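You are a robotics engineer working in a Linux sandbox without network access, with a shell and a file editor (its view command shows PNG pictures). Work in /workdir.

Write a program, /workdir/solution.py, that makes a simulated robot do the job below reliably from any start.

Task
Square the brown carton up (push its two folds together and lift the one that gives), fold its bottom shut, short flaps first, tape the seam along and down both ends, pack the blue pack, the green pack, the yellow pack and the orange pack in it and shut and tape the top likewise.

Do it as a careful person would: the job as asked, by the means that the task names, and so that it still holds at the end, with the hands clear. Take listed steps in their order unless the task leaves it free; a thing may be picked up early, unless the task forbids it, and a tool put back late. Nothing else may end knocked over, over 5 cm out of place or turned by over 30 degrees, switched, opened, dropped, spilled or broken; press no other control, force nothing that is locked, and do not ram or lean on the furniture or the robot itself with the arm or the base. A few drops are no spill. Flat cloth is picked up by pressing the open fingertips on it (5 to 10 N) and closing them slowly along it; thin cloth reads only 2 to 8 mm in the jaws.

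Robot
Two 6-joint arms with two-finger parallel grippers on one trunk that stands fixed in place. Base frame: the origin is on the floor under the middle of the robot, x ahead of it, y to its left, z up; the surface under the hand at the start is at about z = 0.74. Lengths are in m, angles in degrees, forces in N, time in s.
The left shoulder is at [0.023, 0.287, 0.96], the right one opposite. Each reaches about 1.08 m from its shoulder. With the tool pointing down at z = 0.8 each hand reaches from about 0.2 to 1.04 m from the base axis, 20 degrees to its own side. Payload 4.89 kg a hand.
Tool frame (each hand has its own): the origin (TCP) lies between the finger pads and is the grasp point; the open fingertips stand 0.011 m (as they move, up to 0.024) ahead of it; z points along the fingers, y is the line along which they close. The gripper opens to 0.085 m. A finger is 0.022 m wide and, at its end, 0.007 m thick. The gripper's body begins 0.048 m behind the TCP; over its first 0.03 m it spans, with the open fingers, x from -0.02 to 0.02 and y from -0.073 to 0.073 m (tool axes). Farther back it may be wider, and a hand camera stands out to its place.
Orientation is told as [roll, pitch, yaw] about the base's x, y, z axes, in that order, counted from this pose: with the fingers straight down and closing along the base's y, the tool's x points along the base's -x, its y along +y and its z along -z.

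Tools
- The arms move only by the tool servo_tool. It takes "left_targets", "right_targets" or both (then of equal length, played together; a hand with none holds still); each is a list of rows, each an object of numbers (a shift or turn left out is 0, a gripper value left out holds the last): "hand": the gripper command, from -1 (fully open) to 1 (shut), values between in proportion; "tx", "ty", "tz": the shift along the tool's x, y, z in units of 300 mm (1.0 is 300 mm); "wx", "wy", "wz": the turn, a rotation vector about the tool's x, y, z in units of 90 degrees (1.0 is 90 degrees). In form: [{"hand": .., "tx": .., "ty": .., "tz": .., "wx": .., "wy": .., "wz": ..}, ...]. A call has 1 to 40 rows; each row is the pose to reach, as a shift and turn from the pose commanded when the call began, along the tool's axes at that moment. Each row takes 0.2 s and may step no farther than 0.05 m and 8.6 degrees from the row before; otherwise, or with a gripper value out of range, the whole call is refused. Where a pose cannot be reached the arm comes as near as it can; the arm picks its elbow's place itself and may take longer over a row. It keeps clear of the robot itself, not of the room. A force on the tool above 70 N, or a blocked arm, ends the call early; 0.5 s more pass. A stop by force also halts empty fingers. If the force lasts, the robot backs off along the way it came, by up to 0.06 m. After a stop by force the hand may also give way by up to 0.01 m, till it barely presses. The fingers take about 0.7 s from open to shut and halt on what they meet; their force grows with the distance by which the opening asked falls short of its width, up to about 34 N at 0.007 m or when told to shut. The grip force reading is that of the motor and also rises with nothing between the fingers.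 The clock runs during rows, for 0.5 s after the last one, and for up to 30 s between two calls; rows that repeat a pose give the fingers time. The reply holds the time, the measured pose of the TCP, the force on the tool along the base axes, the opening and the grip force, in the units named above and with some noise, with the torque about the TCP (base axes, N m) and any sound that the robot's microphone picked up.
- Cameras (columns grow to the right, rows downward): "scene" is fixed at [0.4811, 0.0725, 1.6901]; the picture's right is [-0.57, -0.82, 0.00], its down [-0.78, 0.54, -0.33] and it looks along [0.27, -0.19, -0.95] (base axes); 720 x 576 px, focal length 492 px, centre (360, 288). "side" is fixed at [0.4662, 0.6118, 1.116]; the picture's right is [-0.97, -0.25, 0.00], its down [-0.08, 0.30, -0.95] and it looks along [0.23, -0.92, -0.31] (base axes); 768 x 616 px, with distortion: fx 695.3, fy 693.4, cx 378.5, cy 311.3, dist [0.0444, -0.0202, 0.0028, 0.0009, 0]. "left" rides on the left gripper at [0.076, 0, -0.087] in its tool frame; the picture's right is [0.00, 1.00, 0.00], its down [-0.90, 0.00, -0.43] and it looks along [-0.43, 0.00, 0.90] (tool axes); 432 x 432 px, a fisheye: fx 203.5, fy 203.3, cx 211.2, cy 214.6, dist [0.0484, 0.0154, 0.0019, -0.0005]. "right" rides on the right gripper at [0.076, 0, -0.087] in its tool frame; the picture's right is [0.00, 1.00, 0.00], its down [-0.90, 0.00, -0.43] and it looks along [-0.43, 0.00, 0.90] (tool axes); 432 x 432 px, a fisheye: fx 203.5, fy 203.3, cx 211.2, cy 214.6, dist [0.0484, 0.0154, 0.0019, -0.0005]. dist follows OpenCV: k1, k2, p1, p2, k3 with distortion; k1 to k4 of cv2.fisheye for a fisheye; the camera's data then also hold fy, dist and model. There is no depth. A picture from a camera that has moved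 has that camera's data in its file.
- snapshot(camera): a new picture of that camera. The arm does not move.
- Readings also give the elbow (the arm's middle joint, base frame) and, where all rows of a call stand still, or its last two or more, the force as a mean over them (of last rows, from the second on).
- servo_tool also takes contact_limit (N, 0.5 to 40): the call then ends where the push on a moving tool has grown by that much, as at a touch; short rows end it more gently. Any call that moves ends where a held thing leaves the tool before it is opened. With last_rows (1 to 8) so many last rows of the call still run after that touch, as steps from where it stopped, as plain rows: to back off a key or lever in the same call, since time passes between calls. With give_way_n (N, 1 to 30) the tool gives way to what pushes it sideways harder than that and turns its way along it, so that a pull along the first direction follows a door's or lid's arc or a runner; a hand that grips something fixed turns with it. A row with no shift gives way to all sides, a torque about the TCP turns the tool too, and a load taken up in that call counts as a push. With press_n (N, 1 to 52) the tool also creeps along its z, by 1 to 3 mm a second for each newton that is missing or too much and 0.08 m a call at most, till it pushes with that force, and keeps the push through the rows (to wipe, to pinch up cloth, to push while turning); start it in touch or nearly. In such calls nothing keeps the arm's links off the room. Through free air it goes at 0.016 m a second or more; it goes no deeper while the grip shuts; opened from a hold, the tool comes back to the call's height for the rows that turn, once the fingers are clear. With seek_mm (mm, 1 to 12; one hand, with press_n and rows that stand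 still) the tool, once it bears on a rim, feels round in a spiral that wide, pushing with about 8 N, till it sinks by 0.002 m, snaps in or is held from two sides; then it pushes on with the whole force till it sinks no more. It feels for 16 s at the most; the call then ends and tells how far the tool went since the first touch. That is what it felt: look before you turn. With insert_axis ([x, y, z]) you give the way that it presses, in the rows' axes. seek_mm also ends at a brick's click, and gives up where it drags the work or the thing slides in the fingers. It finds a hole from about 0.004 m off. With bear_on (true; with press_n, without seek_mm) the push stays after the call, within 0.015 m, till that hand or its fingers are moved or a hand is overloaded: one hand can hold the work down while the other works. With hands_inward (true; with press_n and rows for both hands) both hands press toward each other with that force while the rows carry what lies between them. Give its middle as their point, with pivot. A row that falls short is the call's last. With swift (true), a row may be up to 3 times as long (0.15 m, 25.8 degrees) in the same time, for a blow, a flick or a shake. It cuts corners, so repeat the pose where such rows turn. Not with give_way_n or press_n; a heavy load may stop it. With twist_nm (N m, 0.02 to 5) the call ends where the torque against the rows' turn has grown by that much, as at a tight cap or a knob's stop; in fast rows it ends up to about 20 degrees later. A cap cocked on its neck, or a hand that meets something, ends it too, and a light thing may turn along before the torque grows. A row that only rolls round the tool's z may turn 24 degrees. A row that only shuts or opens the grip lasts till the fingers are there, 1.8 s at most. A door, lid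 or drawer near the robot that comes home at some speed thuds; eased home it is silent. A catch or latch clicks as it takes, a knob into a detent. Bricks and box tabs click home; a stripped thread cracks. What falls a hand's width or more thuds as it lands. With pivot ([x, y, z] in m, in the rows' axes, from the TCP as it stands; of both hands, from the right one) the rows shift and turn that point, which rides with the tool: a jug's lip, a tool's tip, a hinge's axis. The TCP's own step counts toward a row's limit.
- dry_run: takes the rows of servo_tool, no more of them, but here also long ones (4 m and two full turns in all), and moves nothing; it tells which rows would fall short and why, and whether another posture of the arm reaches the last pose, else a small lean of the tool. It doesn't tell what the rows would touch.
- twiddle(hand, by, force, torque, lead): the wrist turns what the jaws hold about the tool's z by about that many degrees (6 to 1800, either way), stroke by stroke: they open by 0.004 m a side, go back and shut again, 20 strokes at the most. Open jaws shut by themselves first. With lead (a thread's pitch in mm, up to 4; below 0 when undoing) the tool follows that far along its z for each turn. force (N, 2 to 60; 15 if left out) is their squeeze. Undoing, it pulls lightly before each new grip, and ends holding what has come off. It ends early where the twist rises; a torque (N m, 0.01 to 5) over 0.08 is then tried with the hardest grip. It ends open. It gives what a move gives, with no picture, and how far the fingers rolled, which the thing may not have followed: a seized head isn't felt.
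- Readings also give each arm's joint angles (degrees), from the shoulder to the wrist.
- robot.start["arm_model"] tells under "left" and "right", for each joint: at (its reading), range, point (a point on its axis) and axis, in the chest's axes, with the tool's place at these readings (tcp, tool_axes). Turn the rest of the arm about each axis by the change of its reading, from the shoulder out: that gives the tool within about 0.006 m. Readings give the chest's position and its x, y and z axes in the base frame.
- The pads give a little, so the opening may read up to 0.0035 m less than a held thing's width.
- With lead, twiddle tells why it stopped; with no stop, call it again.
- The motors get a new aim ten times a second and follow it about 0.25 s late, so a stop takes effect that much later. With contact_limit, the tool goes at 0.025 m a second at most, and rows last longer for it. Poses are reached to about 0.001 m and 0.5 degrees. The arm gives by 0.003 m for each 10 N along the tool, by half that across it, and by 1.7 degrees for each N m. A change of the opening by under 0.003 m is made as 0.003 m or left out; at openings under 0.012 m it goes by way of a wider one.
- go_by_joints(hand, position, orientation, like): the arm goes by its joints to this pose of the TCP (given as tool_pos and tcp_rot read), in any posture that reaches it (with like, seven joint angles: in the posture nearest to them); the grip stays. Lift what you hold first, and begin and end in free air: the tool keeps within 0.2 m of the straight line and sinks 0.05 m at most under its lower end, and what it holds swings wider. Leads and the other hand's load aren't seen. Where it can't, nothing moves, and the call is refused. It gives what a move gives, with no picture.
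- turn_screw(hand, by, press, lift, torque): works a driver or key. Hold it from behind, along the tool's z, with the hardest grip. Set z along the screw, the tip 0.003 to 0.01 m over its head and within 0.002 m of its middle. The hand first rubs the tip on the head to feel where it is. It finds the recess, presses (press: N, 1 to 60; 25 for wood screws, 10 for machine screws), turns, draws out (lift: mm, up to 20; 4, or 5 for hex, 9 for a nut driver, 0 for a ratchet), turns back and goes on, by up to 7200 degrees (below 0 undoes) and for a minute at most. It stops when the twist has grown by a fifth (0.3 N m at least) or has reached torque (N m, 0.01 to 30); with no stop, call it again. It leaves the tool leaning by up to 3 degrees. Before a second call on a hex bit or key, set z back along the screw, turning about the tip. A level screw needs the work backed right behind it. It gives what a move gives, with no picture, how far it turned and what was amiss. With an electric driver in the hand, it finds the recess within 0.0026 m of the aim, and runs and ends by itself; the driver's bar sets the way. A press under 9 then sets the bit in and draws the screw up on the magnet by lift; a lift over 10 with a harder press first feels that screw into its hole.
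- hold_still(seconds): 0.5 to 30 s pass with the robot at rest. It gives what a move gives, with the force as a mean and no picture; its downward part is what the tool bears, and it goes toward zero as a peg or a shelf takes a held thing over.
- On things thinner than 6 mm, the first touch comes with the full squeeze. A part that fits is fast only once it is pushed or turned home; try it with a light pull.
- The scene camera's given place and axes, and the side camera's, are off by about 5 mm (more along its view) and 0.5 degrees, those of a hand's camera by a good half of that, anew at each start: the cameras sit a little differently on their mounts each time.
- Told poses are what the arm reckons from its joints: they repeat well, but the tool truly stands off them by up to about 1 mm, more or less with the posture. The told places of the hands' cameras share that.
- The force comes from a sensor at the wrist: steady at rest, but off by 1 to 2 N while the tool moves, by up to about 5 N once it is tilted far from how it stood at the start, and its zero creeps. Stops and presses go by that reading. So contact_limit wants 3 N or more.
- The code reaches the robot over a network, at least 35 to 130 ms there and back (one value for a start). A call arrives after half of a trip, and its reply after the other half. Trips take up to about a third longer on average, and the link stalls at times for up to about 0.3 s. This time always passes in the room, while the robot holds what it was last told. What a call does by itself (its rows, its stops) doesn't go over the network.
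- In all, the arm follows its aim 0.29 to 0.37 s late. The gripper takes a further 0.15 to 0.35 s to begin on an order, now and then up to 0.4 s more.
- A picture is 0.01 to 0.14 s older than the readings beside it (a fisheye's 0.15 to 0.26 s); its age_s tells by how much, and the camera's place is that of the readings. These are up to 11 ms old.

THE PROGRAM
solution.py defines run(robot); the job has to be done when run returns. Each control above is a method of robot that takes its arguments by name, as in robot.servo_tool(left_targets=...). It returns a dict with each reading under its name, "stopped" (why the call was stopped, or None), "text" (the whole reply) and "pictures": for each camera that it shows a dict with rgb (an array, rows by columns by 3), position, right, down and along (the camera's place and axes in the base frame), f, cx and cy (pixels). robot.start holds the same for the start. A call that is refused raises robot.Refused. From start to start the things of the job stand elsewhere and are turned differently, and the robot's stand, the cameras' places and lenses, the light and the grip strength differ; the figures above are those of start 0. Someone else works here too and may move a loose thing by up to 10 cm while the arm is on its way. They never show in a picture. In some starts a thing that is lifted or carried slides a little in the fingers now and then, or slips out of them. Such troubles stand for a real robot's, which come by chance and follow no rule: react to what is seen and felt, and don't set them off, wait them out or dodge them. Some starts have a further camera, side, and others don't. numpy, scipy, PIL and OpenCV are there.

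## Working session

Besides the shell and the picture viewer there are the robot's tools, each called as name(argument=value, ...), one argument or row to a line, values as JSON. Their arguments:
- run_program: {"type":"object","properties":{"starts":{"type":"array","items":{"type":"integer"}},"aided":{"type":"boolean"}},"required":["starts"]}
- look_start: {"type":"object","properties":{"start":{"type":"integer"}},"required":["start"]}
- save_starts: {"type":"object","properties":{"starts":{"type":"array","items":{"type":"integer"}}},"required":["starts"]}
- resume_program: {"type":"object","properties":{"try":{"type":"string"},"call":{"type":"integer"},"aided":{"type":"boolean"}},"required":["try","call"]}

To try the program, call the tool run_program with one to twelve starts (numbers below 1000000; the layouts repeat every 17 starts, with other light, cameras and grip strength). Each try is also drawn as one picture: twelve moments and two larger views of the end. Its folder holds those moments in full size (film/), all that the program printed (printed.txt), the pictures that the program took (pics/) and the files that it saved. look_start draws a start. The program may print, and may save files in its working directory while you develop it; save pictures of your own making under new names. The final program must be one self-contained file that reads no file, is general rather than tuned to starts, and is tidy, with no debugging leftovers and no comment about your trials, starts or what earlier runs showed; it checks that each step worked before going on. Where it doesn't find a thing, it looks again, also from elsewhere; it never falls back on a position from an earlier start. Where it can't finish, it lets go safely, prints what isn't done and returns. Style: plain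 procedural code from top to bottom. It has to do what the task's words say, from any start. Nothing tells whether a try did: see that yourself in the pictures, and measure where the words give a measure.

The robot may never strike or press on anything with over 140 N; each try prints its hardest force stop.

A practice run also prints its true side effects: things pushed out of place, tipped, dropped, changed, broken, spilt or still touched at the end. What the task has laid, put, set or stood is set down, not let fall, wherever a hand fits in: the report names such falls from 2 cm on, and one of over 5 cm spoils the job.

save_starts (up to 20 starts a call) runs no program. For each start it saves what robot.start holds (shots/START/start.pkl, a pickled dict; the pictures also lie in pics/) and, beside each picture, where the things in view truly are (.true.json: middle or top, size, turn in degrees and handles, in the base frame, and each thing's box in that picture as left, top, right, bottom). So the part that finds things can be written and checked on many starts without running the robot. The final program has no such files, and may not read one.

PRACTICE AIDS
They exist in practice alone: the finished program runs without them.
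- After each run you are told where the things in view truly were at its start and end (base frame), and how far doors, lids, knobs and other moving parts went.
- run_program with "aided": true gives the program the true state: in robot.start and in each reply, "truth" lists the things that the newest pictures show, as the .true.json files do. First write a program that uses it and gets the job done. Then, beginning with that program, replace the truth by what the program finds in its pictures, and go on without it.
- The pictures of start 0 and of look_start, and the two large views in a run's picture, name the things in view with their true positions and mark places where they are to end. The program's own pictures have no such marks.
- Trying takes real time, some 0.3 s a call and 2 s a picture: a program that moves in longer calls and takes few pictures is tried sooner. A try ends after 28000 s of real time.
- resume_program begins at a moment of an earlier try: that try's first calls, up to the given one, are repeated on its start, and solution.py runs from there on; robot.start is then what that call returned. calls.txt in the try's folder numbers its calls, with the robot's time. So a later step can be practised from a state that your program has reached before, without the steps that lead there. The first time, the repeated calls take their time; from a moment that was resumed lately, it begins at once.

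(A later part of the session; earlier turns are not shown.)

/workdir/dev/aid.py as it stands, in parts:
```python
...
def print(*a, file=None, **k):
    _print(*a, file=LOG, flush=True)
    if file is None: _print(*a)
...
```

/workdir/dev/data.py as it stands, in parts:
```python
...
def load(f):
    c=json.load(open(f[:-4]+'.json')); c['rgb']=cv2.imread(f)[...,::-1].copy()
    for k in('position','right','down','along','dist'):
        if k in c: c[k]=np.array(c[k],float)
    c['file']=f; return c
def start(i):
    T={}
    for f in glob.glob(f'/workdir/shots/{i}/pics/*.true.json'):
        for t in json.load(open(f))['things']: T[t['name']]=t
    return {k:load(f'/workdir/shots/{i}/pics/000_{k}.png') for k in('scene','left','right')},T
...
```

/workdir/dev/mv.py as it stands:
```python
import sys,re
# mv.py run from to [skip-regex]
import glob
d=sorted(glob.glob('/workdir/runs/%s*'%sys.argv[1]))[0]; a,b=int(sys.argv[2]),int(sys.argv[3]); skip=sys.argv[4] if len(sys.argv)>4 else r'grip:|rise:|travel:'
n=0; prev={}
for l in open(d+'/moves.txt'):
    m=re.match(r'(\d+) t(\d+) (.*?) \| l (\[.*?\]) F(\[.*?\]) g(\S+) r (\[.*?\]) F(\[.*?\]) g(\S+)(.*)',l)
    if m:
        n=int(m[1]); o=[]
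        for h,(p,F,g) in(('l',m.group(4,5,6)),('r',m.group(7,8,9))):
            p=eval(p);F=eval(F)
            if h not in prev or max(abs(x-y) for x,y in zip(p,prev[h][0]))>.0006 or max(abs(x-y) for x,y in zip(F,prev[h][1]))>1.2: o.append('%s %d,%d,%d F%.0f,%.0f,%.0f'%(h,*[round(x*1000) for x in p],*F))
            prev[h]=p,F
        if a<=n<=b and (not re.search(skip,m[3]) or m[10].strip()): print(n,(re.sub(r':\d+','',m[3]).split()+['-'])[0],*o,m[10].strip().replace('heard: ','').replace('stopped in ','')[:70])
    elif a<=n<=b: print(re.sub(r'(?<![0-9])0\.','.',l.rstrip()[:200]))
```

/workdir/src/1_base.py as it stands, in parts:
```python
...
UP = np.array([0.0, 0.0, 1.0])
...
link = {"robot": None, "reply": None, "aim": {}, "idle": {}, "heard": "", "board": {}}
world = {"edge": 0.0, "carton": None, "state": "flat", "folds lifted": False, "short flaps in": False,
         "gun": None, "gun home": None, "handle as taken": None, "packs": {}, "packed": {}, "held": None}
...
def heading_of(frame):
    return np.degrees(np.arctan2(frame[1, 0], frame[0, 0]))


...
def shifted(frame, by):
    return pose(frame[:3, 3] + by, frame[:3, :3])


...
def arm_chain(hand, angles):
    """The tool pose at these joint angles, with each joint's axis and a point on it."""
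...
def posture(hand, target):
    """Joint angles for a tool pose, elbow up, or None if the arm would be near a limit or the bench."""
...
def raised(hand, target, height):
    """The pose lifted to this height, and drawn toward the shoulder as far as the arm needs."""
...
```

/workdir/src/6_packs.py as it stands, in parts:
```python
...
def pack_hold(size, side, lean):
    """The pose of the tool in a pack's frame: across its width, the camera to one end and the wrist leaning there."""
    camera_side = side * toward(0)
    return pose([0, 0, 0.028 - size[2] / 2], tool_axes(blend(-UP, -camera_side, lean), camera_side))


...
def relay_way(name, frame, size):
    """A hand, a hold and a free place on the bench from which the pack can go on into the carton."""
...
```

```bash
cd /workdir && python3 dev/mv.py 043_start15 112 235 'grip:|bear' | cut -c1-210 | head -120
```

```text
112 roll l 646,-153,935 F1,0,16 r 741,-256,1132 F2,0,6 rip, rip, rip
113 bear r 742,-255,1133 F0,-1,3 rip
   >> 115 handle [-.  -.3 10.   4. ] (array([  1.1,   .3, -11.8]), 92) roller [81.  8. 61.]
116 roll r 714,-229,1132 F1,0,2 rip
   >> 117 handle [-.1 -.3 10.   4.2] (array([  1.4,   .8, -11.6]), 92) roller [52.  8. 61.]
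118 roll r 685,-199,1129 F1,0,1 rip, rip
119 hold_beside l 638,-145,949 F0,-0,-1 r 685,-200,1129 F0,1,-2 row 4 (left hand): the held thing left the tool; the commanded pose is
120 hold_beside l 633,-139,966 F0,-0,-0 
122 hold_beside l 722,-134,952 F-0,-0,0 
123 hold_beside l 722,-134,940 F0,-0,1 
   >> 129 handle [-.2 -.3 10.2  5.1] (array([  1.5,   .3, -11.9]), 92) roller [20.  8. 61.]
130 roll r 650,-166,1121 F1,0,3 rip, rip
   >> 133 handle [-.2 -.4  9.8  3.6] (array([  1.1,   .9, -11.2]), 92) roller [-8.  7. 62.]
134 roll r 612,-126,1111 F2,0,2 rip, rip
   >> 135 handle [-.2 -.4  9.8  3.4] (array([  1.4,   .7, -11.3]), 91) roller [-40.   9.  61.]
136 roll r 574,-90,1097 F0,1,1 rip
   >> 137 handle [-.5 -.4  9.9  2.6] (array([  1.7,   1.2, -11.2]), 91) roller [-71.   8.  61.]
138 roll r 540,-55,1083 F1,1,-0 rip, rip
   >> 139 handle [-.6 -.4  9.9  1.9] (array([  1.1,   1. , -10.9]), 91) roller [-102.    7.   62.]
140 roll r 511,-26,1048 F1,1,-5 
   >> 141 handle [.2 .4 9.6 2.4] (array([  1.7,   .3, -10.7]), 91) roller [-127.    8.   44.]
142 roll r 516,-30,1047 F-1,5,-6 
143 bear r 515,-31,1047 F-2,6,-4 rip
   >> 144 handle [.  .6 9.5 2.1] (array([  2. ,   .3, -11.5]), 91) roller [-122.   10.   41.]
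145 roll r 516,-30,1015 F-1,5,-5 rip
   >> 146 handle [-.1  .6  9.8  2.8] (array([  1.6,   .8, -11. ]), 91) roller [-120.    9.   11.]
147 roll r 531,-45,1035 F-1,4,-5 
   >> 148 handle [.  .6 9.5 2.5] (array([  2.1,   .3, -10.3]), 91) roller [-121.    7.    8.]
149 roll r 541,-56,1047 F-2,3,-5 
   >> 150 handle [-.3  .5  9.7  2.5] (array([  1.7,   1.1, -10.9]), 92) roller [-120.    9.    9.]
151 roll r 549,-64,1055 F-4,6,-3 snap
   >> 152 handle [-.1  .5  9.5  3.1] (array([  1.7,   .7, -11.2]), 92) roller [-123.    9.    9.]
153 roll r 530,-44,1058 F0,1,-5 
154 lay_strip r 529,-44,1159 F1,0,-5 
155 rise l 721,-134,1024 F0,0,0 
156 travel l 399,450,1098 F-0,-0,-0 
157 travel l 400,449,1098 F-0,-0,-0 r 776,-594,999 F0,1,-5 
   >> 158 handle [ .6  .5 10.   4.9] (array([  3.3,   1.8, -11.4]), 7) roller [417. -40. 105.]
159 put_gun_back l 399,450,1098 F-1,0,-0 r 775,-593,864 F0,1,-0 row 7 (right hand): the held thing left the tool; the commanded pose i
160 put_gun_back r 775,-595,797 F0,1,-1 
Trying to shut and tape its bottom: the tape gun has slipped out of the fingers.
161 withdraw r 757,-602,822 F0,1,-0 
162 withdraw r 757,-602,1049 F0,1,-1 
163 travel r 400,-499,1100 F1,-1,0 
164 travel r 753,-216,1156 F1,-1,-0 
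   >> 165 carton bottom up .72 [ .7185 -.2237] -44.6 | moved 2.8 2.0 h.3 | err 2.0 -2.1 h.3  {'backB': 90.2, 'rightB': 89.9, 'frontB': 90.2, 'leftB': 89.9, 'right wall': 87.8, 'frontT': 1.5}
   >> 165 tape 1.0
167 travel l 790,-134,1054 F0,-1,-0 
168 fold_long_flap l 790,-134,988 F1,0,0 
169 fold_long_flap l 733,-193,941 F-0,-0,0 
175 fold_long_flap r 636,-312,989 F0,-0,0 
176 fold_long_flap r 697,-250,940 F0,-0,-0 
180 fold_flaps l 753,-172,974 F0,0,-0 
182 fold_flaps l 674,-131,988 F0,-1,-0 
183 fold_flaps l 648,-156,938 F1,-0,-0 
187 rise r 698,-250,1053 F1,-1,-0 
190 travel r 755,-213,1157 F1,-1,-0 
   >> 191 carton bottom up .69 [ .7195 -.2235] -44.6 | moved 1.0 .3 h.0 | err 2.1 -2.6 h.5  {'leftB': 89.9, 'frontB': 90.2, 'backB': 90.2, 'rightB': 89.9, 'backT': 1.3, 'right wall': 87.8}
   >> 191 tape .95
193 travel r 875,-563,981 F-0,-0,0 
   >> 194 gun None
195 travel l 648,-156,935 F-1,-2,17 r 877,-436,1032 F0,-0,-0 
   >> 196 gun None
197 travel r 399,-499,1099 F-0,-0,1 
   >> 198 gun None
199 travel r 839,-678,1038 F-0,0,-1 
   >> 200 gun None
201 travel r 755,-564,1031 F1,0,-0 
   >> 202 gun None
203 travel r 899,-558,1066 F0,1,1 
   >> 204 gun None
Trying to shut and tape its bottom: the tape gun is not to be seen.
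205 withdraw l 639,-146,956 F1,-0,-1 row 3 (left hand): the held thing left the tool; the commanded pose is
206 withdraw l 638,-146,966 F1,-0,0 
207 withdraw l 638,-146,1050 F1,0,-0 
208 travel l 400,450,1097 F-0,-0,-1 r 400,-500,1100 F0,-0,-1 
209 travel r 756,-212,1156 F0,0,0 
   >> 210 carton bottom up .72 [ .7197 -.2215] -44.2 | moved .2 2.0 h.3 | err 2.3 .1 h.7  {'backB': 90.2, 'rightB': 89.9, 'frontB': 90.2, 'leftB': 89.9, 'right wall': 87.8, 'backT': 1.3}
   >> 210 tape 1.0
212 travel l 791,-132,1056 F0,-0,-0 
213 fold_long_flap l 791,-132,989 F0,-0,0 
214 fold_long_flap l 733,-191,941 F0,-0,-0 
221 fold_long_flap r 637,-309,989 F-0,-0,-0 
222 fold_long_flap r 698,-247,940 F-1,0,0 
225 fold_flaps l 753,-170,974 F-0,0,-1 
227 fold_flaps l 674,-129,989 F0,-0,-1 
228 fold_flaps l 650,-154,938 F1,0,0 
232 rise l 650,-155,935 F-2,1,10 r 698,-247,1054 F-0,-0,-2 
235 travel l 649,-154,935 F-0,-2,15 r 756,-212,1156 F-0,-0,-1 
   >> 236 carton bottom up .71 [ .72  -.223] -44.7 | moved .3 -1.5 h-.4 | err 1.7 -2.3 h.3  {'leftB': 89.9, 'frontB': 90.2, 'backB': 90.2, 'rightB': 89.9, 'backT': 2.0, 'right wall': 87.7}
   >> 236 tape 1.0
```

```bash
cd /workdir && grep -n "" runs/043_start15/calls.txt | sed -n '155,166p' | cut -c1-250; ls runs/043_start15/pics | grep png | tr '\n' ' '; cat dev/show.py; grep -n "^15[6-9] \|^16[0-3] " runs/043_start15/moves.txt | cut -c1-420
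```

```text
155:155 288.4 s servo_tool
156:156 293.0 s servo_tool
157:157 299.3 s servo_tool
158:158 299.3 s snapshot
159:159 301.4 s servo_tool
160:160 302.9 s servo_tool
161:161 304.1 s servo_tool
162:162 307.2 s servo_tool
163:163 310.0 s servo_tool
164:164 314.7 s servo_tool
165:165 314.8 s snapshot
166:166 316.1 s servo_tool
000_left.png 000_right.png 000_scene.png 000_side.png 008_right.png 011_right.png 013_right.png 016_right.png 021_left.png 025_right.png 043_right.png 062_right.png 075_right.png 076_right.png 115_right.png 119_right.png 125_right.png 128_right.png 130_right.png 133_right.png 135_right.png 139_right.png 144_right.png 146_right.png 159_right.png 163_right.png 166_right.png 168_right.png 170_right.png 172_right.png 175_right.png 178_right.png 180_right.png 182_right.png 184_right.png 191_right.png 199_right.png 227_right.png 231_right.png 233_right.png 235_scene.png 237_right.png 239_right.png 241_right.png 248_right.png 276_right.png 279_right.png 281_right.png 283_scene.png 285_right.png 287_right.png 289_right.png 295_right.png 323_right.png 326_right.png 328_right.png 330_scene.png 332_right.png 334_right.png 336_right.png 342_right.png 369_right.png 372_right.png 374_right.png 376_scene.png 378_right.png 380_right.png 382_right.png import cv2, numpy as np, sys, glob
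# usage: show.py out scale cols files...   (file[:x0,y0,x1,y1])
out,sc,cols=sys.argv[1],float(sys.argv[2]),int(sys.argv[3])
L=[]
for f in sys.argv[4:]:
    f,*c=f.split(':')
    for g in sorted(glob.glob(f)):
        im=cv2.imread(g)
        if c:
            x0,y0,x1,y1=map(int,c[0].split(',')); im=im[y0:y1,x0:x1]
        im=cv2.resize(im,None,fx=sc,fy=sc,interpolation=cv2.INTER_CUBIC if sc>1 else cv2.INTER_AREA)
        cv2.putText(im,g.split('/')[-1][:-4],(4,16),0,.55,(0,255,0),2); L.append(im)
H=max(i.shape[0] for i in L); W=max(i.shape[1] for i in L)
L=[cv2.copyMakeBorder(i,0,H-i.shape[0],0,W-i.shape[1],0) for i in L]
while len(L)%cols: L.append(np.zeros_like(L[0]))
cv2.imwrite(out,np.vstack([np.hstack(L[i:i+cols]) for i in range(0,len(L),cols)]))
166:156 t293 travel:304 park:324 shut_and_tape:1175 | l [0.3989, 0.4496, 1.0983] F[-0.1, -0.5, -0.4] g0.0000 r [0.5291, -0.0439, 1.1585] F[0.9, 1.2, -5.0] g0.0221 
167:157 t299 travel:304 put_gun_back:1085 shut_and_tape:1176 | l [0.3997, 0.4494, 1.0985] F[-0.2, -0.1, -0.1] g0.0000 r [0.7759, -0.5941, 0.9994] F[0.0, 1.4, -5.0] g0.0221 
169:159 t301 put_gun_back:1087 shut_and_tape:1176 attempt:1373 | l [0.3988, 0.4496, 1.0984] F[-1.1, 0.2, -0.4] g0.0000 r [0.7752, -0.5932, 0.8636] F[0.4, 0.8, -0.3] g0.0000 stopped in row 7 (right hand): the held thing left the tool; the commanded pose is now the
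170:160 t303 put_gun_back:1087 shut_and_tape:1176 attempt:1373 | l [0.3989, 0.4495, 1.0984] F[-0.9, 0.1, -1.0] g0.0000 r [0.775, -0.5946, 0.797] F[0.3, 1.0, -0.6] g0.0000 
172:161 t304 withdraw:1348 let_go:1361 attempt:1378 | l [0.399, 0.4494, 1.0984] F[-0.7, 0.5, -1.2] g0.0000 r [0.7573, -0.6018, 0.8217] F[0.2, 0.6, -0.1] g0.0000 
173:162 t307 withdraw:1349 let_go:1361 attempt:1378 | l [0.399, 0.4493, 1.0984] F[-0.9, -0.1, -0.9] g0.0000 r [0.7572, -0.6015, 1.0488] F[0.2, 1.1, -1.1] g0.0000 
174:163 t310 travel:304 park:324 let_go:1366 | l [0.3991, 0.4494, 1.0983] F[-0.3, -0.4, -0.9] g0.0000 r [0.3998, -0.4989, 1.0995] F[1.3, -1.2, 0.2] g0.0000 
```

View /workdir/runs/043_start15/film.png

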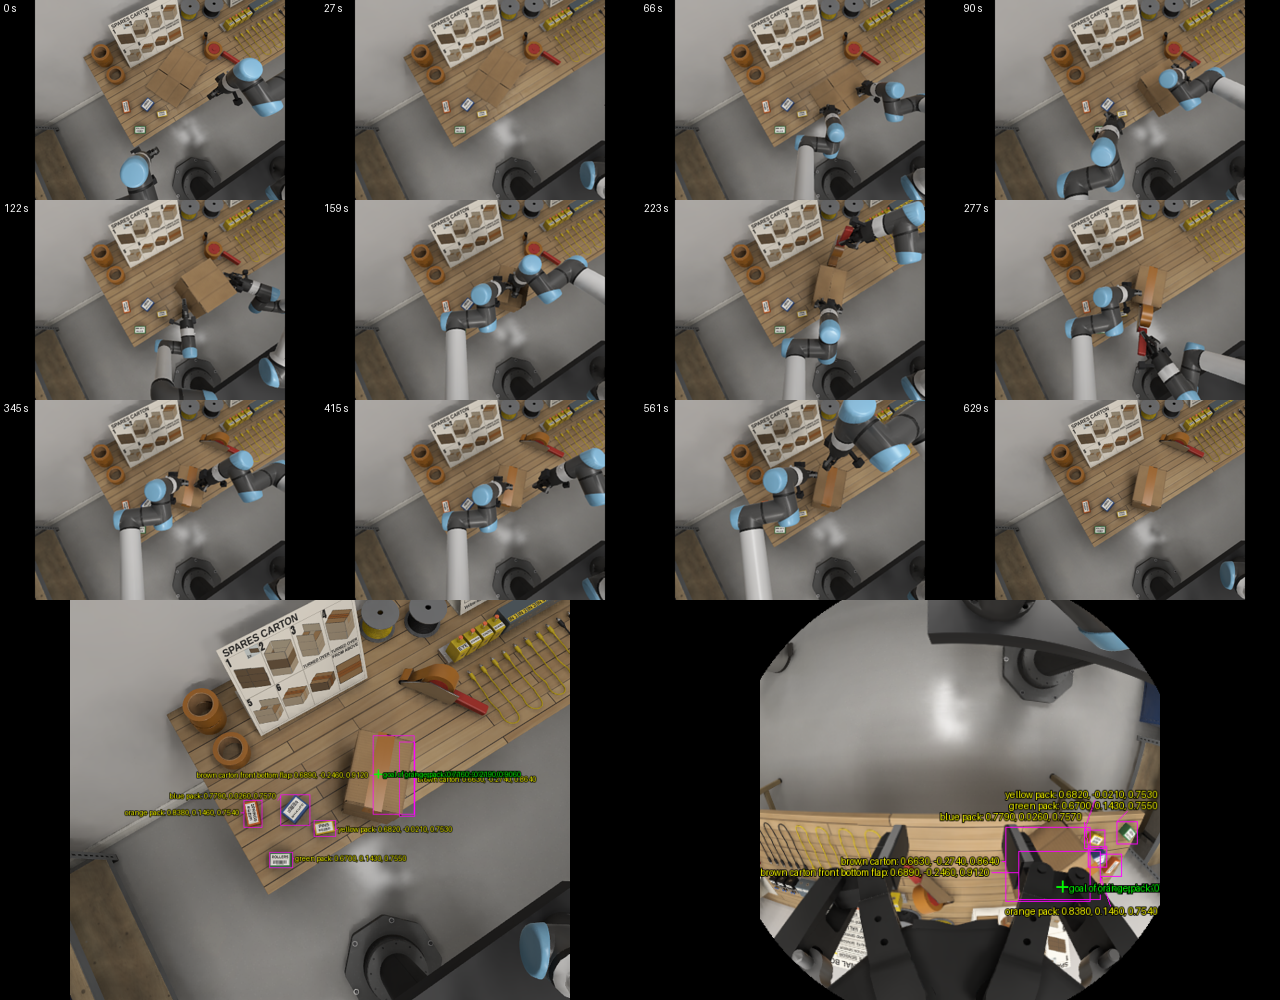

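```bash
cd /workdir && R=runs/043_start15/pics; python3 dev/show.py /tmp/a.png 1.0 3 $R/016_right.png $R/184_right.png $R/231_right.png $R/233_right.png $R/239_right.png $R/241_right.png; python3 - <<'E'
import pickle
L=pickle.load(open('/workdir/runs/043_start15/log.pkl','rb'))
for e in L:
    t=e['truth'].get('red tape gun')
    if t and (e['n']<100 or 155<e['n']<206): print(e['n'],e['where'][:30],{k:v for k,v in t.items() if k not in('name','box')}, e['world']['gun home'] is not None and e['world']['gun home'][:3,3])
print({k for e in L for k in e['truth']})
E
```

```text
7 snapshot:1457 look_at:425 surv {'centre': [0.83, -0.553, 0.769], 'size': [0.307, 0.125, 0.058], 'yaw': 21.0, 'tilt': 0, 'foot_top_z': [0.74, 0.798], 'handles': [[0.748, -0.602, 0.769]]} False
9 snapshot:1457 look_at:425 sear {'centre': [0.83, -0.553, 0.769], 'size': [0.307, 0.125, 0.058], 'yaw': 21.0, 'tilt': 0, 'foot_top_z': [0.74, 0.798], 'handles': [[0.748, -0.602, 0.769]]} False
11 snapshot:1457 look_at:425 sear {'centre': [0.83, -0.553, 0.769], 'size': [0.307, 0.125, 0.058], 'yaw': 21.0, 'tilt': 0, 'foot_top_z': [0.74, 0.798], 'handles': [[0.748, -0.602, 0.769]]} False
13 snapshot:1457 look_at:425 sear {'centre': [0.83, -0.553, 0.769], 'size': [0.307, 0.125, 0.058], 'yaw': 21.0, 'tilt': 0, 'foot_top_z': [0.74, 0.798], 'handles': [[0.748, -0.602, 0.769]]} False
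33 snapshot:1457 look_at:425 sear {'centre': [0.83, -0.553, 0.769], 'size': [0.307, 0.125, 0.058], 'yaw': 21.0, 'tilt': 0, 'foot_top_z': [0.74, 0.798], 'handles': [[0.748, -0.602, 0.769]]} False
93 snapshot:1457 look_at:425 sear {'centre': [0.83, -0.553, 0.769], 'size': [0.307, 0.125, 0.058], 'yaw': 21.0, 'tilt': 0, 'foot_top_z': [0.74, 0.798], 'handles': [[0.748, -0.602, 0.769]]} False
98 snapshot:1457 see_handle:622 s {'centre': [0.83, -0.554, 0.769], 'size': [0.307, 0.125, 0.058], 'yaw': 21.0, 'tilt': 0, 'foot_top_z': [0.74, 0.798], 'handles': [[0.749, -0.604, 0.769]]} False
158 snapshot:1457 see_handle:622 s {'centre': [0.833, -0.553, 0.985], 'size': [0.307, 0.125, 0.058], 'yaw': 21.0, 'tilt': 7, 'foot_top_z': [0.936, 1.034], 'handles': [[0.752, -0.602, 0.997]]} [ 0.8301305  -0.55554116  0.769     ]
194 snapshot:1457 look_at:425 sear {'centre': [0.855, -0.611, 0.786], 'size': [0.307, 0.125, 0.058], 'yaw': 33.0, 'tilt': 90, 'foot_top_z': [0.706, 0.865], 'handles': [[0.779, -0.66, 0.758]]} [ 0.8301305  -0.55554116  0.769     ]
{'carton leaflet', 'blue pack', 'brown carton left top flap', 'green pack', 'brown carton back top flap', 'brown carton front top flap', 'yellow cable reel', 'yellow pack', 'red tape gun', 'brown carton inside', 'black cable reel', 'parcel tape roll', 'brown carton', 'brown carton back bottom flap', 'brown carton front bottom flap', 'brown carton right top flap', 'brown carton right bottom flap', 'orange pack', 'brown carton left bottom flap', 'yellow lead', 'brown carton right wall', 'yellow plug', 'brown carton back wall', 'brown carton left wall'}
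```

View /tmp/a.png

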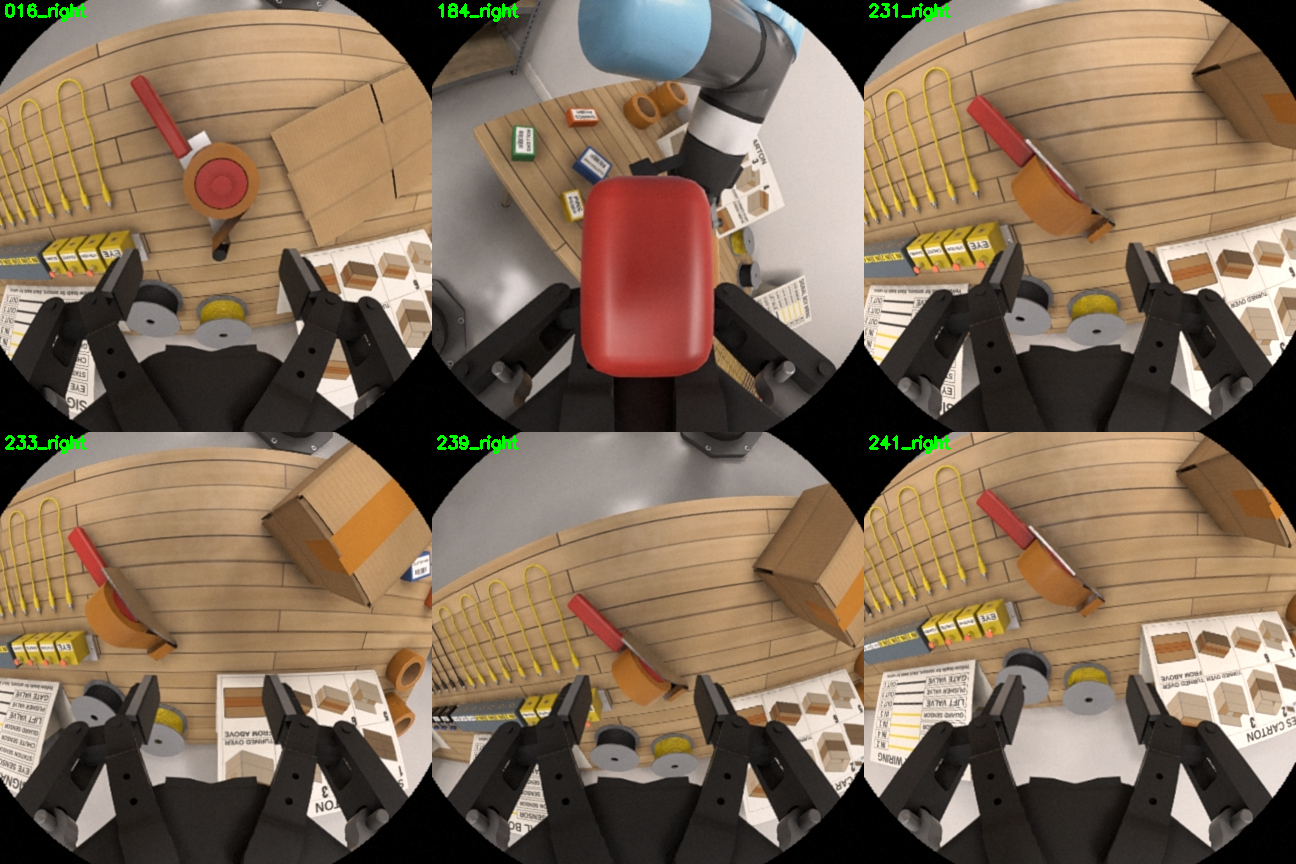

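```bash
cd /workdir && grep -H "left the tool\|thud" runs/*/moves.txt | grep -v "hold_beside\|withdraw\|fold_flaps\|fold_long\|fold_short\|push_folds" | python3 -c "
import sys,re
for l in sys.stdin:
    m=re.match(r'runs/(.*?)/moves.txt:(\d+) t(\d+) (.*?) \| l (\[.*?\]) F(\[.*?\]) g(\S+) r (\[.*?\]) F(\[.*?\]) g(\S+)(.*)',l)
    if not m: continue
    h='left hand' in m[11]
    print(m[1],m[2],'t'+m[3],re.sub(r':\d+','',m[4]),*( (m[5],m[7]) if h else (m[8],m[10])),'thud' in m[11], m[11][:40])
" | cut -c1-170 | tail -40; python3 dev/mv.py 043_start10 150 200 'grip:|bear' | cut -c1-200 | grep -B8 -A8 "out of reach"
```

```text
027_start0 125 t260 lay_strip shut_and_tape attempt [0.6304, -0.0944, 0.9494] 0.0506 False  stopped in row 4 (left hand): the held 
027_start0 189 t411 carry roll_over attempt [0.6158, -0.1078, 0.8029] 0.0605 False  stopped in row 6 (left hand): the held 
027_start3 120 t250 lay_strip shut_and_tape attempt [0.6335, -0.0302, 0.9492] 0.0495 False  stopped in row 4 (left hand): the held 
028_start1 132 t269 lay_strip shut_and_tape attempt [0.6828, -0.0937, 0.9495] 0.0496 False  stopped in row 4 (left hand): the held 
028_start1 218 t438 lay_strip shut_and_tape attempt [0.6819, -0.098, 0.9478] 0.0504 False  stopped in row 4 (left hand): the held 
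028_start1 306 t606 lay_strip shut_and_tape attempt [0.6838, -0.0968, 0.9482] 0.0504 False  stopped in row 4 (left hand): the held 
028_start1 458 t911 lay_strip shut_and_tape attempt [0.6859, -0.099, 0.9475] 0.0488 False  stopped in row 4 (left hand): the held 
028_start2 138 t282 lay_strip shut_and_tape attempt [0.6298, -0.0389, 0.9511] 0.0500 False  stopped in row 4 (left hand): the held 
028_start2 241 t544 take_pack pack_one attempt [0.8829, 0.1117, 0.8471] 0.0345 False  stopped in row 6 (left hand): the held 
028_start2 376 t854 lay_strip shut_and_tape attempt [0.6308, -0.0719, 0.8774] 0.0500 False  stopped in row 4 (left hand): the held 
028_start7 131 t267 lay_strip shut_and_tape attempt [0.7347, -0.069, 0.9482] 0.0491 False  stopped in row 4 (left hand): the held 
028_start7 462 t1060 lay_strip shut_and_tape attempt [0.7384, -0.1116, 0.873] 0.0491 False  stopped in row 4 (left hand): the held 
028_start9 117 t231 lay_strip shut_and_tape attempt [0.6315, -0.0715, 0.9482] 0.0508 False  stopped in row 4 (left hand): the held 
028_start9 370 t814 lay_strip shut_and_tape attempt [0.6296, -0.1161, 0.8747] 0.0491 False  stopped in row 4 (left hand): the held 
028_start9 449 t972 lay_strip shut_and_tape attempt [0.6396, -0.1221, 0.8743] 0.0491 False  stopped in row 4 (left hand): the held 
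028_start9 536 t1138 lay_strip shut_and_tape attempt [0.6408, -0.122, 0.8735] 0.0489 False  stopped in row 4 (left hand): the held 
042_start1 109 t248 rise take_gun shut_and_tape [0.7996, -0.5526, 0.9377] 0.0000 True  stopped in row 6 (right hand): the held
042_start1 349 t836 rise take_pack pack_one [0.7608, 0.1545, 0.9803] 0.0281 True  stopped in row 6 (right hand): the held
042_start1 366 t880 rise take_pack pack_one [0.7613, 0.1535, 0.9709] 0.0000 True  stopped in row 6 (right hand): the held
042_start5 200 t425 carry roll_over attempt [0.6241, -0.0241, 0.8019] 0.0601 False  stopped in row 6 (left hand): the held 
042_start8 216 t445 carry roll_over attempt [0.8066, -0.1923, 0.8023] 0.0604 False  stopped in row 6 (right hand): the held
043_start10 217 t438 carry roll_over attempt [0.8811, -0.4119, 0.8875] 0.0592 False  stopped in row 5 (right hand): the held
043_start15 159 t301 put_gun_back shut_and_tape attempt [0.7752, -0.5932, 0.8636] 0.0000 False  stopped in row 7 (right hand): the held
```

```bash
cd /workdir && grep -n "yellow pack" runs/043_start16/moves.txt | head -3; cat runs/043_start16/printed.txt | cut -c1-250 | head -4; python3 dev/mv.py 043_start16 255 300 'grip:|bear' | cut -c1-200 | grep -v ">> .* \(blue\|green\)" | head -60
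```

```text
322:== 271 pack the yellow pack
340:Trying to pack the yellow pack: stopped in row 10 (left hand): the arm was blocked (forearm on something outside); the commanded pose is now the measured one.
367:Trying to pack the yellow pack: stopped in row 10 (left hand): the arm was blocked (forearm on something outside); the commanded pose is now the measured one.
Trying to pack the green pack: the green pack is not between the fingers.
Trying to pack the yellow pack: stopped in row 10 (left hand): the arm was blocked (forearm on something outside); the commanded pose is now the measured one.
Trying to pack the yellow pack: stopped in row 10 (left hand): the arm was blocked (forearm on something outside); the commanded pose is now the measured one.
Trying to pack the yellow pack: stopped in row 11 (left hand): the arm was blocked (forearm on something outside); the commanded pose is now the measured one.
255 come_down r 731,80,859 F1,-1,1 
   >> 256 yellow .00   False ([.938, .098, .753], 0)
   >> 256 orange .94 [.7437 .202  .754 ]  .7 -4.0 h.2 ([.743, .206, .754], 0)
257 take_pack r 728,78,809 F1,-0,-0 
258 take_pack r 728,78,769 F1,-1,-0 
260 take_pack r 728,78,849 F0,-1,-3 
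261 rise r 729,78,990 F1,-1,-3 
262 travel r 758,-201,990 F1,0,-2 
263 set_down r 758,-201,805 F-0,-0,-2 
264 set_down r 758,-201,776 F1,-1,-1 row 10 (right hand): the force on the tool changed by as much as was a
266 set_down r 760,-200,964 F0,0,0 
267 rise r 760,-200,990 F0,-1,0 
268 travel r 401,-499,1101 F1,-1,0 
269 travel r 796,-187,1037 F0,-1,0 
   >> 270 yellow .67 [.9396 .094  .753 ]  1.6 -4.0 h-4.5 ([.938, .098, .753], 0)
   >> 270 orange .90 [.7461 .2015 .754 ]  3.1 -4.5 h2.8 ([.743, .206, .754], 0)
271 travel r 401,-501,1101 F1,-1,-0 
== 271 pack the yellow pack
272 travel l 890,118,1024 F-0,-0,1 
   >> 273 yellow .89 [.9417 .099  .753 ]  3.7 1.0 h-.0 ([.938, .098, .753], 0)
   >> 273 orange .00   False ([.743, .206, .754], 0)
274 travel l 399,449,1098 F0,1,0 
276 travel l 914,111,1001 F-2,0,0 
277 come_down l 944,101,859 F-3,-1,-0 
   >> 278 yellow .95 [.9369 .1012 .753 ]  -1.1 3.2 h-.0 ([.938, .098, .753], 0)
   >> 278 orange .00   False ([.743, .206, .754], 0)
279 take_pack l 939,103,810 F-1,-0,0 
280 take_pack l 939,103,770 F-3,-0,0 
282 take_pack l 939,103,850 F-2,-0,-1 
283 rise l 910,114,992 F-2,-0,-1 
284 travel l 657,-359,990 F1,1,0 
285 set_down l 667,-371,798 F1,1,1 
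286 set_down l 674,-374,806 F1,1,1 row 10 (left hand): the arm was blocked (forearm on something outside)
Trying to pack the yellow pack: stopped in row 10 (left hand): the arm was blocked (forearm on something outside); the commanded pose is now the measured one.
287 withdraw l 666,-366,838 F2,1,0 
288 withdraw l 647,-343,1050 F0,0,1 
289 travel l 909,112,991 F-2,0,-2 
290 set_down l 937,101,798 F-2,0,-1 
291 set_down l 937,102,770 F-2,0,2 row 10 (left hand): the force on the tool changed by as much as was as
293 set_down l 937,101,858 F-2,0,0 
294 rise l 908,112,990 F-2,-0,-0 
295 travel l 399,448,1100 F0,0,1 r 401,-501,1101 F1,-0,-1 
296 travel l 883,120,1020 F0,1,1 
   >> 297 yellow .90 [.9387 .0988 .753 ]  4.7 .8 h-.0 ([.934, .098, .753], 0)
   >> 297 orange .54 [.7492 .2093 .754 ]  6.2 3.3 h-1.9 ([.743, .206, .754], 0)
298 travel l 400,450,1099 F0,1,1 
300 travel l 910,109,998 F-2,-1,0 
```

```bash
cd /workdir && ls runs/043_start16/film; grep "^28[3-7] " runs/043_start16/moves.txt | cut -c1-60; grep "blocked" runs/043_start16/moves.txt | grep -v Trying | cut -c1-12; python3 dev/mv.py 043_start10 200 245 'grip:|bear' | cut -c1-200
```

```text
00_0s.png
01_41s.png
02_70s.png
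03_113s.png
04_176s.png
05_221s.png
06_306s.png
07_381s.png
08_533s.png
09_737s.png
10_820s.png
11_941s.png
283 t641 rise:316 take_pack:1309 pack_one:1334 | l [0.9099, 
284 t646 travel:304 set_down:1316 pack_one:1337 | l [0.6568,
285 t648 set_down:1318 pack_one:1337 attempt:1373 | l [0.667
286 t652 set_down:1321 pack_one:1337 attempt:1373 | l [0.674
287 t653 withdraw:1348 let_go:1355 attempt:1378 | l [0.6656,
286 t652 set
310 t717 set
334 t783 set
358 t850 set
382 t916 set
201 travel r 932,-528,1072 F-1,-0,-1 
   >> 202 tape 1.0
   >> 202 tape 1.0
203 travel r 400,-503,1098 F-0,-0,-1 
204 travel l 651,-135,1082 F-0,1,-1 
   >> 205 tape 1.0
   >> 205 tape 1.0
206 travel l 402,451,1100 F0,-0,-0 
== 206 lay it on its side
207 travel r 798,-312,1160 F-1,-1,-1 
   >> 208 carton bottom up .59 [ .813  -.3105] -46.3 | moved 2.8 -1.5 h-.3 | err 2.1 2.1 h.2  {'frontB': 90.1, 'backB': 90.1, 'leftB': 89.8, 'rightB': 89.8, 'right wall': 87.4, 'frontT': 1.7, 'ba
   >> 208 tape 1.0
   >> 208 carton on its side .54 [ .8457 -.2787] -46.5 | moved 35.5 30.3 h-.5 | err 34.9 33.9 h-.0  {'frontB': 90.1, 'backB': 90.1, 'leftB': 89.8, 'rightB': 89.8, 'right wall': 87.4, 'frontT': 1.
Trying to lay it on its side: a pose is out of reach.
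210 travel r 400,-500,1099 F-0,0,-1 
211 travel r 800,-314,1159 F-1,-1,-0 
   >> 212 carton bottom up .61 [ .8132 -.311 ] -46.2 | moved .2 -.5 h.1 | err 2.4 1.6 h.3  {'frontB': 90.1, 'backB': 90.1, 'leftB': 89.8, 'rightB': 89.8, 'right wall': 87.4, 'frontT': 1.7, 'bac
   >> 212 tape 1.0
   >> 212 carton on its side .55 [ .8458 -.2793] -46.5 | moved 32.8 31.1 h-.2 | err 35.0 33.3 h-.0  {'frontB': 90.1, 'backB': 90.1, 'leftB': 89.8, 'rightB': 89.8, 'right wall': 87.4, 'frontT': 1.
214 travel l 694,-187,1054 F-2,4,-5 r 870,-436,1054 F-2,2,-1 
215 carry l 709,-204,874 F-1,2,-4 r 915,-422,875 F-2,1,-1 
216 carry l 724,-222,874 F-12,11,-4 r 900,-406,876 F8,-6,-0 
217 carry l 745,-196,885 F-3,3,-5 r 881,-412,888 F-0,0,-2 row 5 (right hand): the held thing left the tool; the commanded pose i
218 carry l 804,-154,885 F-6,12,-6 r 825,-408,887 F2,-10,-0 
219 carry l 801,-132,874 F-1,2,-4 r 827,-429,874 F-2,1,-1 
220 carry l 799,-113,1054 F-2,2,-4 r 829,-448,1053 F-2,1,-2 
221 travel r 806,-282,1159 F-1,-0,-1 
   >> 222 carton bottom up .61 [ .8167 -.2805] -84.5 | moved -2.3 -.5 h.5 | err 3.7 -.0 h.2  {'leftB': 89.7, 'frontB': 90.1, 'backB': 90.0, 'rightB': 89.7, 'right wall': 87.5, 'frontT': 1.5, 'b
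   >> 222 tape 1.0
224 travel l 789,-110,1054 F-2,5,-8 r 822,-454,1054 F-2,2,-1 
225 carry l 792,-134,866 F-3,5,-7 r 819,-431,866 F-2,1,-1 
226 carry l 795,-156,866 F-4,16,-7 r 817,-409,866 F-1,-9,-1 
227 carry l 773,-213,841 F-0,10,-2 r 770,-468,842 F-1,-10,-2 
228 carry l 771,-192,830 F0,-1,-2 r 770,-490,830 F-2,1,-1 
229 carry l 760,-163,1008 F0,-1,-2 r 770,-508,1009 F-2,1,-2 
230 travel r 806,-336,1158 F-1,-0,-1 
   >> 231 carton on its side .75 [ .7707 -.3382] -89.9 | moved 1.7 1.8 h.1 | err 2.7 2.9 h-.4  {'frontT': 1.4, 'leftB': 89.7, 'frontB': 90.0, 'backB': 90.0, 'rightB': 89.7, 'right wall': 87.5}
   >> 231 carton bottom up .71 [ .7308 -.3337] -89.8 | moved -38.3 6.2 h.2 | err -37.3 7.4 h-.3  {'frontT': 1.4, 'leftB': 89.7, 'frontB': 90.0, 'backB': 90.0, 'rightB': 89.7, 'right wall': 87.5}
   >> 231 tape .0
== 231 stand it upright
232 travel r 808,-334,1112 F-1,-0,-1 
   >> 233 carton on its side .73 [ .7697 -.3372] -89.5 | moved -1.0 1.0 h.4 | err 1.7 4.0 h.0  {'frontT': 1.4, 'leftB': 89.7, 'frontB': 90.0, 'backB': 90.0, 'rightB': 89.7, 'right wall': 87.5}
   >> 233 carton upright .23 [ .808  -.4324] -70.3 | moved 37.3 -94.3 h19.6 | err 40.0 -91.3 h19.2  {'frontT': 1.4, 'leftB': 89.7, 'frontB': 90.0, 'backB': 90.0, 'rightB': 89.7, 'right wall': 87.5}
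235 travel l 758,-165,1008 F-3,5,-8 r 762,-510,1009 F-1,1,-1 
236 carry l 758,-188,820 F-3,6,-8 r 762,-486,820 F-2,1,-1 
237 carry l 760,-210,823 F-3,17,-5 r 761,-465,821 F-2,-11,-2 
238 carry l 791,-186,813 F-0,9,-3 r 854,-433,814 F-2,-9,-0 
239 carry l 783,-166,802 F-0,-1,-2 r 861,-454,803 F-2,2,-1 
240 carry l 778,-147,981 F-0,-1,-3 r 821,-468,981 F-1,1,-1 
241 travel r 856,-304,1112 F-0,-1,0 
   >> 242 carton upright .81 [ .8237 -.3078] -77.5 | moved 4.7 2.2 h-2.5 | err 2.6 .7 h-2.4  {'frontT': 1.3, 'leftB': 89.7, 'frontB': 90.0, 'backB': 89.9, 'rightB': 89.7}
   >> 242 carton on its side .54 [ .8695 -.3026] -76.7 | moved 50.5 7.4 h-1.7 | err 48.4 5.9 h-1.6  {'frontT': 1.3, 'leftB': 89.7, 'frontB': 90.0, 'backB': 89.9, 'rightB': 89.7}
== 242 set it ready for packing
   >> 243 carton upright .82 [ .8225 -.3083] -77.0 | moved -1.2 -.5 h.5 | err 1.4 .2 h-1.9  {'frontT': 1.3, 'leftB': 89.7, 'frontB': 90.0, 'backB': 89.9, 'rightB': 89.7}
245 travel l 779,-142,982 F-2,2,-4 r 857,-477,982 F-2,2,-2 
```

```bash
cd /workdir && cat > dev/k2.py <<'E'
import sys,pickle,glob,re,time; sys.path.insert(0,'/workdir/dev')
for f in ('1_base','2_look','3_see','4_carton','5_tape','6_packs'): exec(compile(open(f'/workdir/src/{f}.py').read(),f,'exec'))
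np.set_printoptions(precision=3,suppress=True,linewidth=150)
def load(run,n=None,mark=None):
    d=sorted(glob.glob('/workdir/runs/%s*'%run))[0]; s=int(d.split('start')[1])
    marks,am=pickle.load(open(d+'/marks.pkl','rb'))
    class R: start={"arm_model":am,"chest position":[0,0,.96],"chest axes":np.eye(3)}
    link['robot']=R
    if mark: w=[v for k,v in marks.items() if mark in k][0][1]
    else: w=[e for e in pickle.load(open(d+'/log.pkl','rb')) if e['n']<=n][-1]['world']
    world.update(w); link['board']=list(marks.values())[-1][2]; return d
E
cat > /tmp/t.py <<'E'
exec(open('/workdir/dev/k2.py').read())
load('043_start16',278)
f,size=world['packs']['yellow']; print(f[:3,3],heading_of(f),world['carton'][:3,3],world['edge'])
t=time.time(); w=relay_way('yellow',f,size); print(w[:3],w[3][:3,3],heading_of(w[3]),time.time()-t)
T=w[3]@pack_hold(size,w[1],w[2])
for T in (raised('left',T,.99),shifted(T,UP*.03),T):
    q=posture('left',T); print(q, arm_chain('left',q)[2].round(2).tolist())
print(link['robot'].start['arm_model']['left'])
E
python3 /tmp/t.py; cat dev/kin.py | head -60
```

```text
[0.942 0.099 0.753] 47.979223999999995 [ 0.725 -0.167  0.791] 0.6060000000000002
('left', -1, 25) [ 0.666 -0.37   0.753] -42.02077600000001 0.19790315628051758
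[ 44.966  66.261  18.456 109.692  91.241   2.665] [[0.06, 0.42, 0.96], [-0.04, 0.32, 0.96], [0.33, 0.14, 1.13], [0.61, -0.14, 1.17], [0.52, -0.23, 1.17], [0.61, -0.32, 1.12]]
[ 45.093  76.037  26.835 127.844  91.295   2.781] [[0.06, 0.42, 0.96], [-0.04, 0.32, 0.96], [0.35, 0.12, 1.06], [0.62, -0.15, 0.98], [0.53, -0.24, 0.98], [0.62, -0.33, 0.93]]
[ 45.093  78.194  26.847 130.013  91.295   2.781] [[0.06, 0.42, 0.96], [-0.04, 0.32, 0.96], [0.35, 0.12, 1.05], [0.62, -0.15, 0.95], [0.53, -0.24, 0.95], [0.62, -0.33, 0.9]]
{'at': [8.28, 1.85, 0.0, 108.72, 110.55, 90.0, 8.23], 'range': [[-170.0, 170.0], [-95.0, 112.0], [0.0, 0.0], [2.0, 164.0], [-66.0, 273.0], [-170.0, 170.0], [-175.0, 175.0]], 'point': [[0.06, 0.42, 0.0], [0.0401, 0.2834, 0.0], [0.0401, 0.2834, 0.0], [0.0726, 0.4111, 0.4248], [0.4358, 0.3582, 0.287], [0.4175, 0.2326, 0.287], [0.5164, 0.2182, 0.187]], 'axis': [[0.0, 0.0, -1.0], [0.144, 0.9896, 0.0], [0.0, 0.0, 0.0], [0.144, 0.9896, 0.0], [-0.144, -0.9896, 0.0], [0.9896, -0.144, -0.0004], [0.0004, -0.0001, 1.0]], 'slides': [False, False, False, False, False, False, False], 'tcp': [0.5163, 0.2182, 0.045], 'tool_axes': [[-1.0, 0.0008, 0.0004], [0.0008, 1.0, 0.0001], [-0.0004, 0.0001, -1.0]]}
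from L import *
import pickle
ST=pickle.load(open('/workdir/shots/0/start.pkl','rb')); AM=ST['arm_model']; CH=np.array([0,0,.96])
J=[0,1,3,4,5,6]
def fk(h,q):
    m=AM[h]; T=np.eye(4); F=[]; ax=[]; pt=[]
    for k,j in enumerate(J):
        a=unit(m['axis'][j]); p=np.array(m['point'][j])+CH
        ax.append(T[:3,:3]@a); pt.append(T[:3,:3]@p+T[:3,3])
        R=Rot.from_rotvec(a*np.radians(q[k]-m['at'][j])).as_matrix(); T=T@pose(p-R@p,R)
    U,_,V=np.linalg.svd(np.array(m['tool_axes']).T)
    return T@pose(np.array(m['tcp'])+CH,U@V),np.array(ax),np.array(pt)
def ik(h,T,q):
    q=np.array(q,float); lim=np.array([AM[h]['range'][j] for j in J])
    for it in range(30):
        A,ax,pt=fk(h,q); e=np.r_[T[:3,3]-A[:3,3],.3*Rot.from_matrix(T[:3,:3]@A[:3,:3].T).as_rotvec()]
        if np.linalg.norm(e)<2e-4: break
        Jm=np.vstack([np.cross(ax,A[:3,3]-pt).T,.3*ax.T])
        dq=np.degrees(Jm.T@np.linalg.solve(Jm@Jm.T+1e-5*np.eye(6),e)); dq*=min(1,15/abs(dq).max())
        q=np.clip(q+dq,lim[:,0],lim[:,1])
    return q,np.linalg.norm(e)
def caps(h,q):
    T,ax,pt=fk(h,q); s=1 if h=='left' else -1; n=ax[1]*s   # outward
    tp=lambda *p:(T@[*p,1])[:3]; z=T[:3,2]; w3=tp(0,0,-.242); r=unit(w3-pt[4])
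    return [('upper',pt[1],pt[2]-n*.131,.058),('elbow',pt[2]-n*.16,pt[2]+n*.0,.058),('fore',pt[2],pt[3],.042),('w1',pt[3]+n*.02,pt[3]-n*.07,.042),
            ('w2',pt[4]-r*.02,pt[4]+r*.05,.042),('w3',w3-z*.02,w3+z*.08,.042),('hand',tp(0,0,-.15),tp(0,0,-.085),.042),('cam',tp(.04,0,-.12),tp(.078,0,-.095),.024)]
def segd(a,b,c,d):
    t=np.linspace(0,1,12)[:,None]; return np.linalg.norm((a+t*(b-a))[:,None]-(c+t*(d-c))[None],axis=-1).min()
def armgap(ql,qr):
    return min((segd(a,b,c,d)-r-s,n,m) for n,a,b,r in caps('left',ql) for m,c,d,s in caps('right',qr))
def selfgap(h,q):
    C=caps(h,q); return min((segd(a,b,c,d)-r-s,n,m) for n,a,b,r in C[:3] for m,c,d,s in C[5:])
def q0(h,st=ST): return np.array(st[h+'_joint angles'])[J]
def follow(h,q,poses):
    A=fk(h,q)[0]; out=[]
    for B in poses:
        d,a=dist(A,B); n=int(max(d/.04,a/8))+1; w=0; jump=0
        for k in range(n):
            q2,e=ik(h,interp(A,B,(k+1)/n),q); w=max(w,e); jump=max(jump,abs(q2-q).max()); q=q2
        out.append((q,w,jump)); A=B
    return out
```

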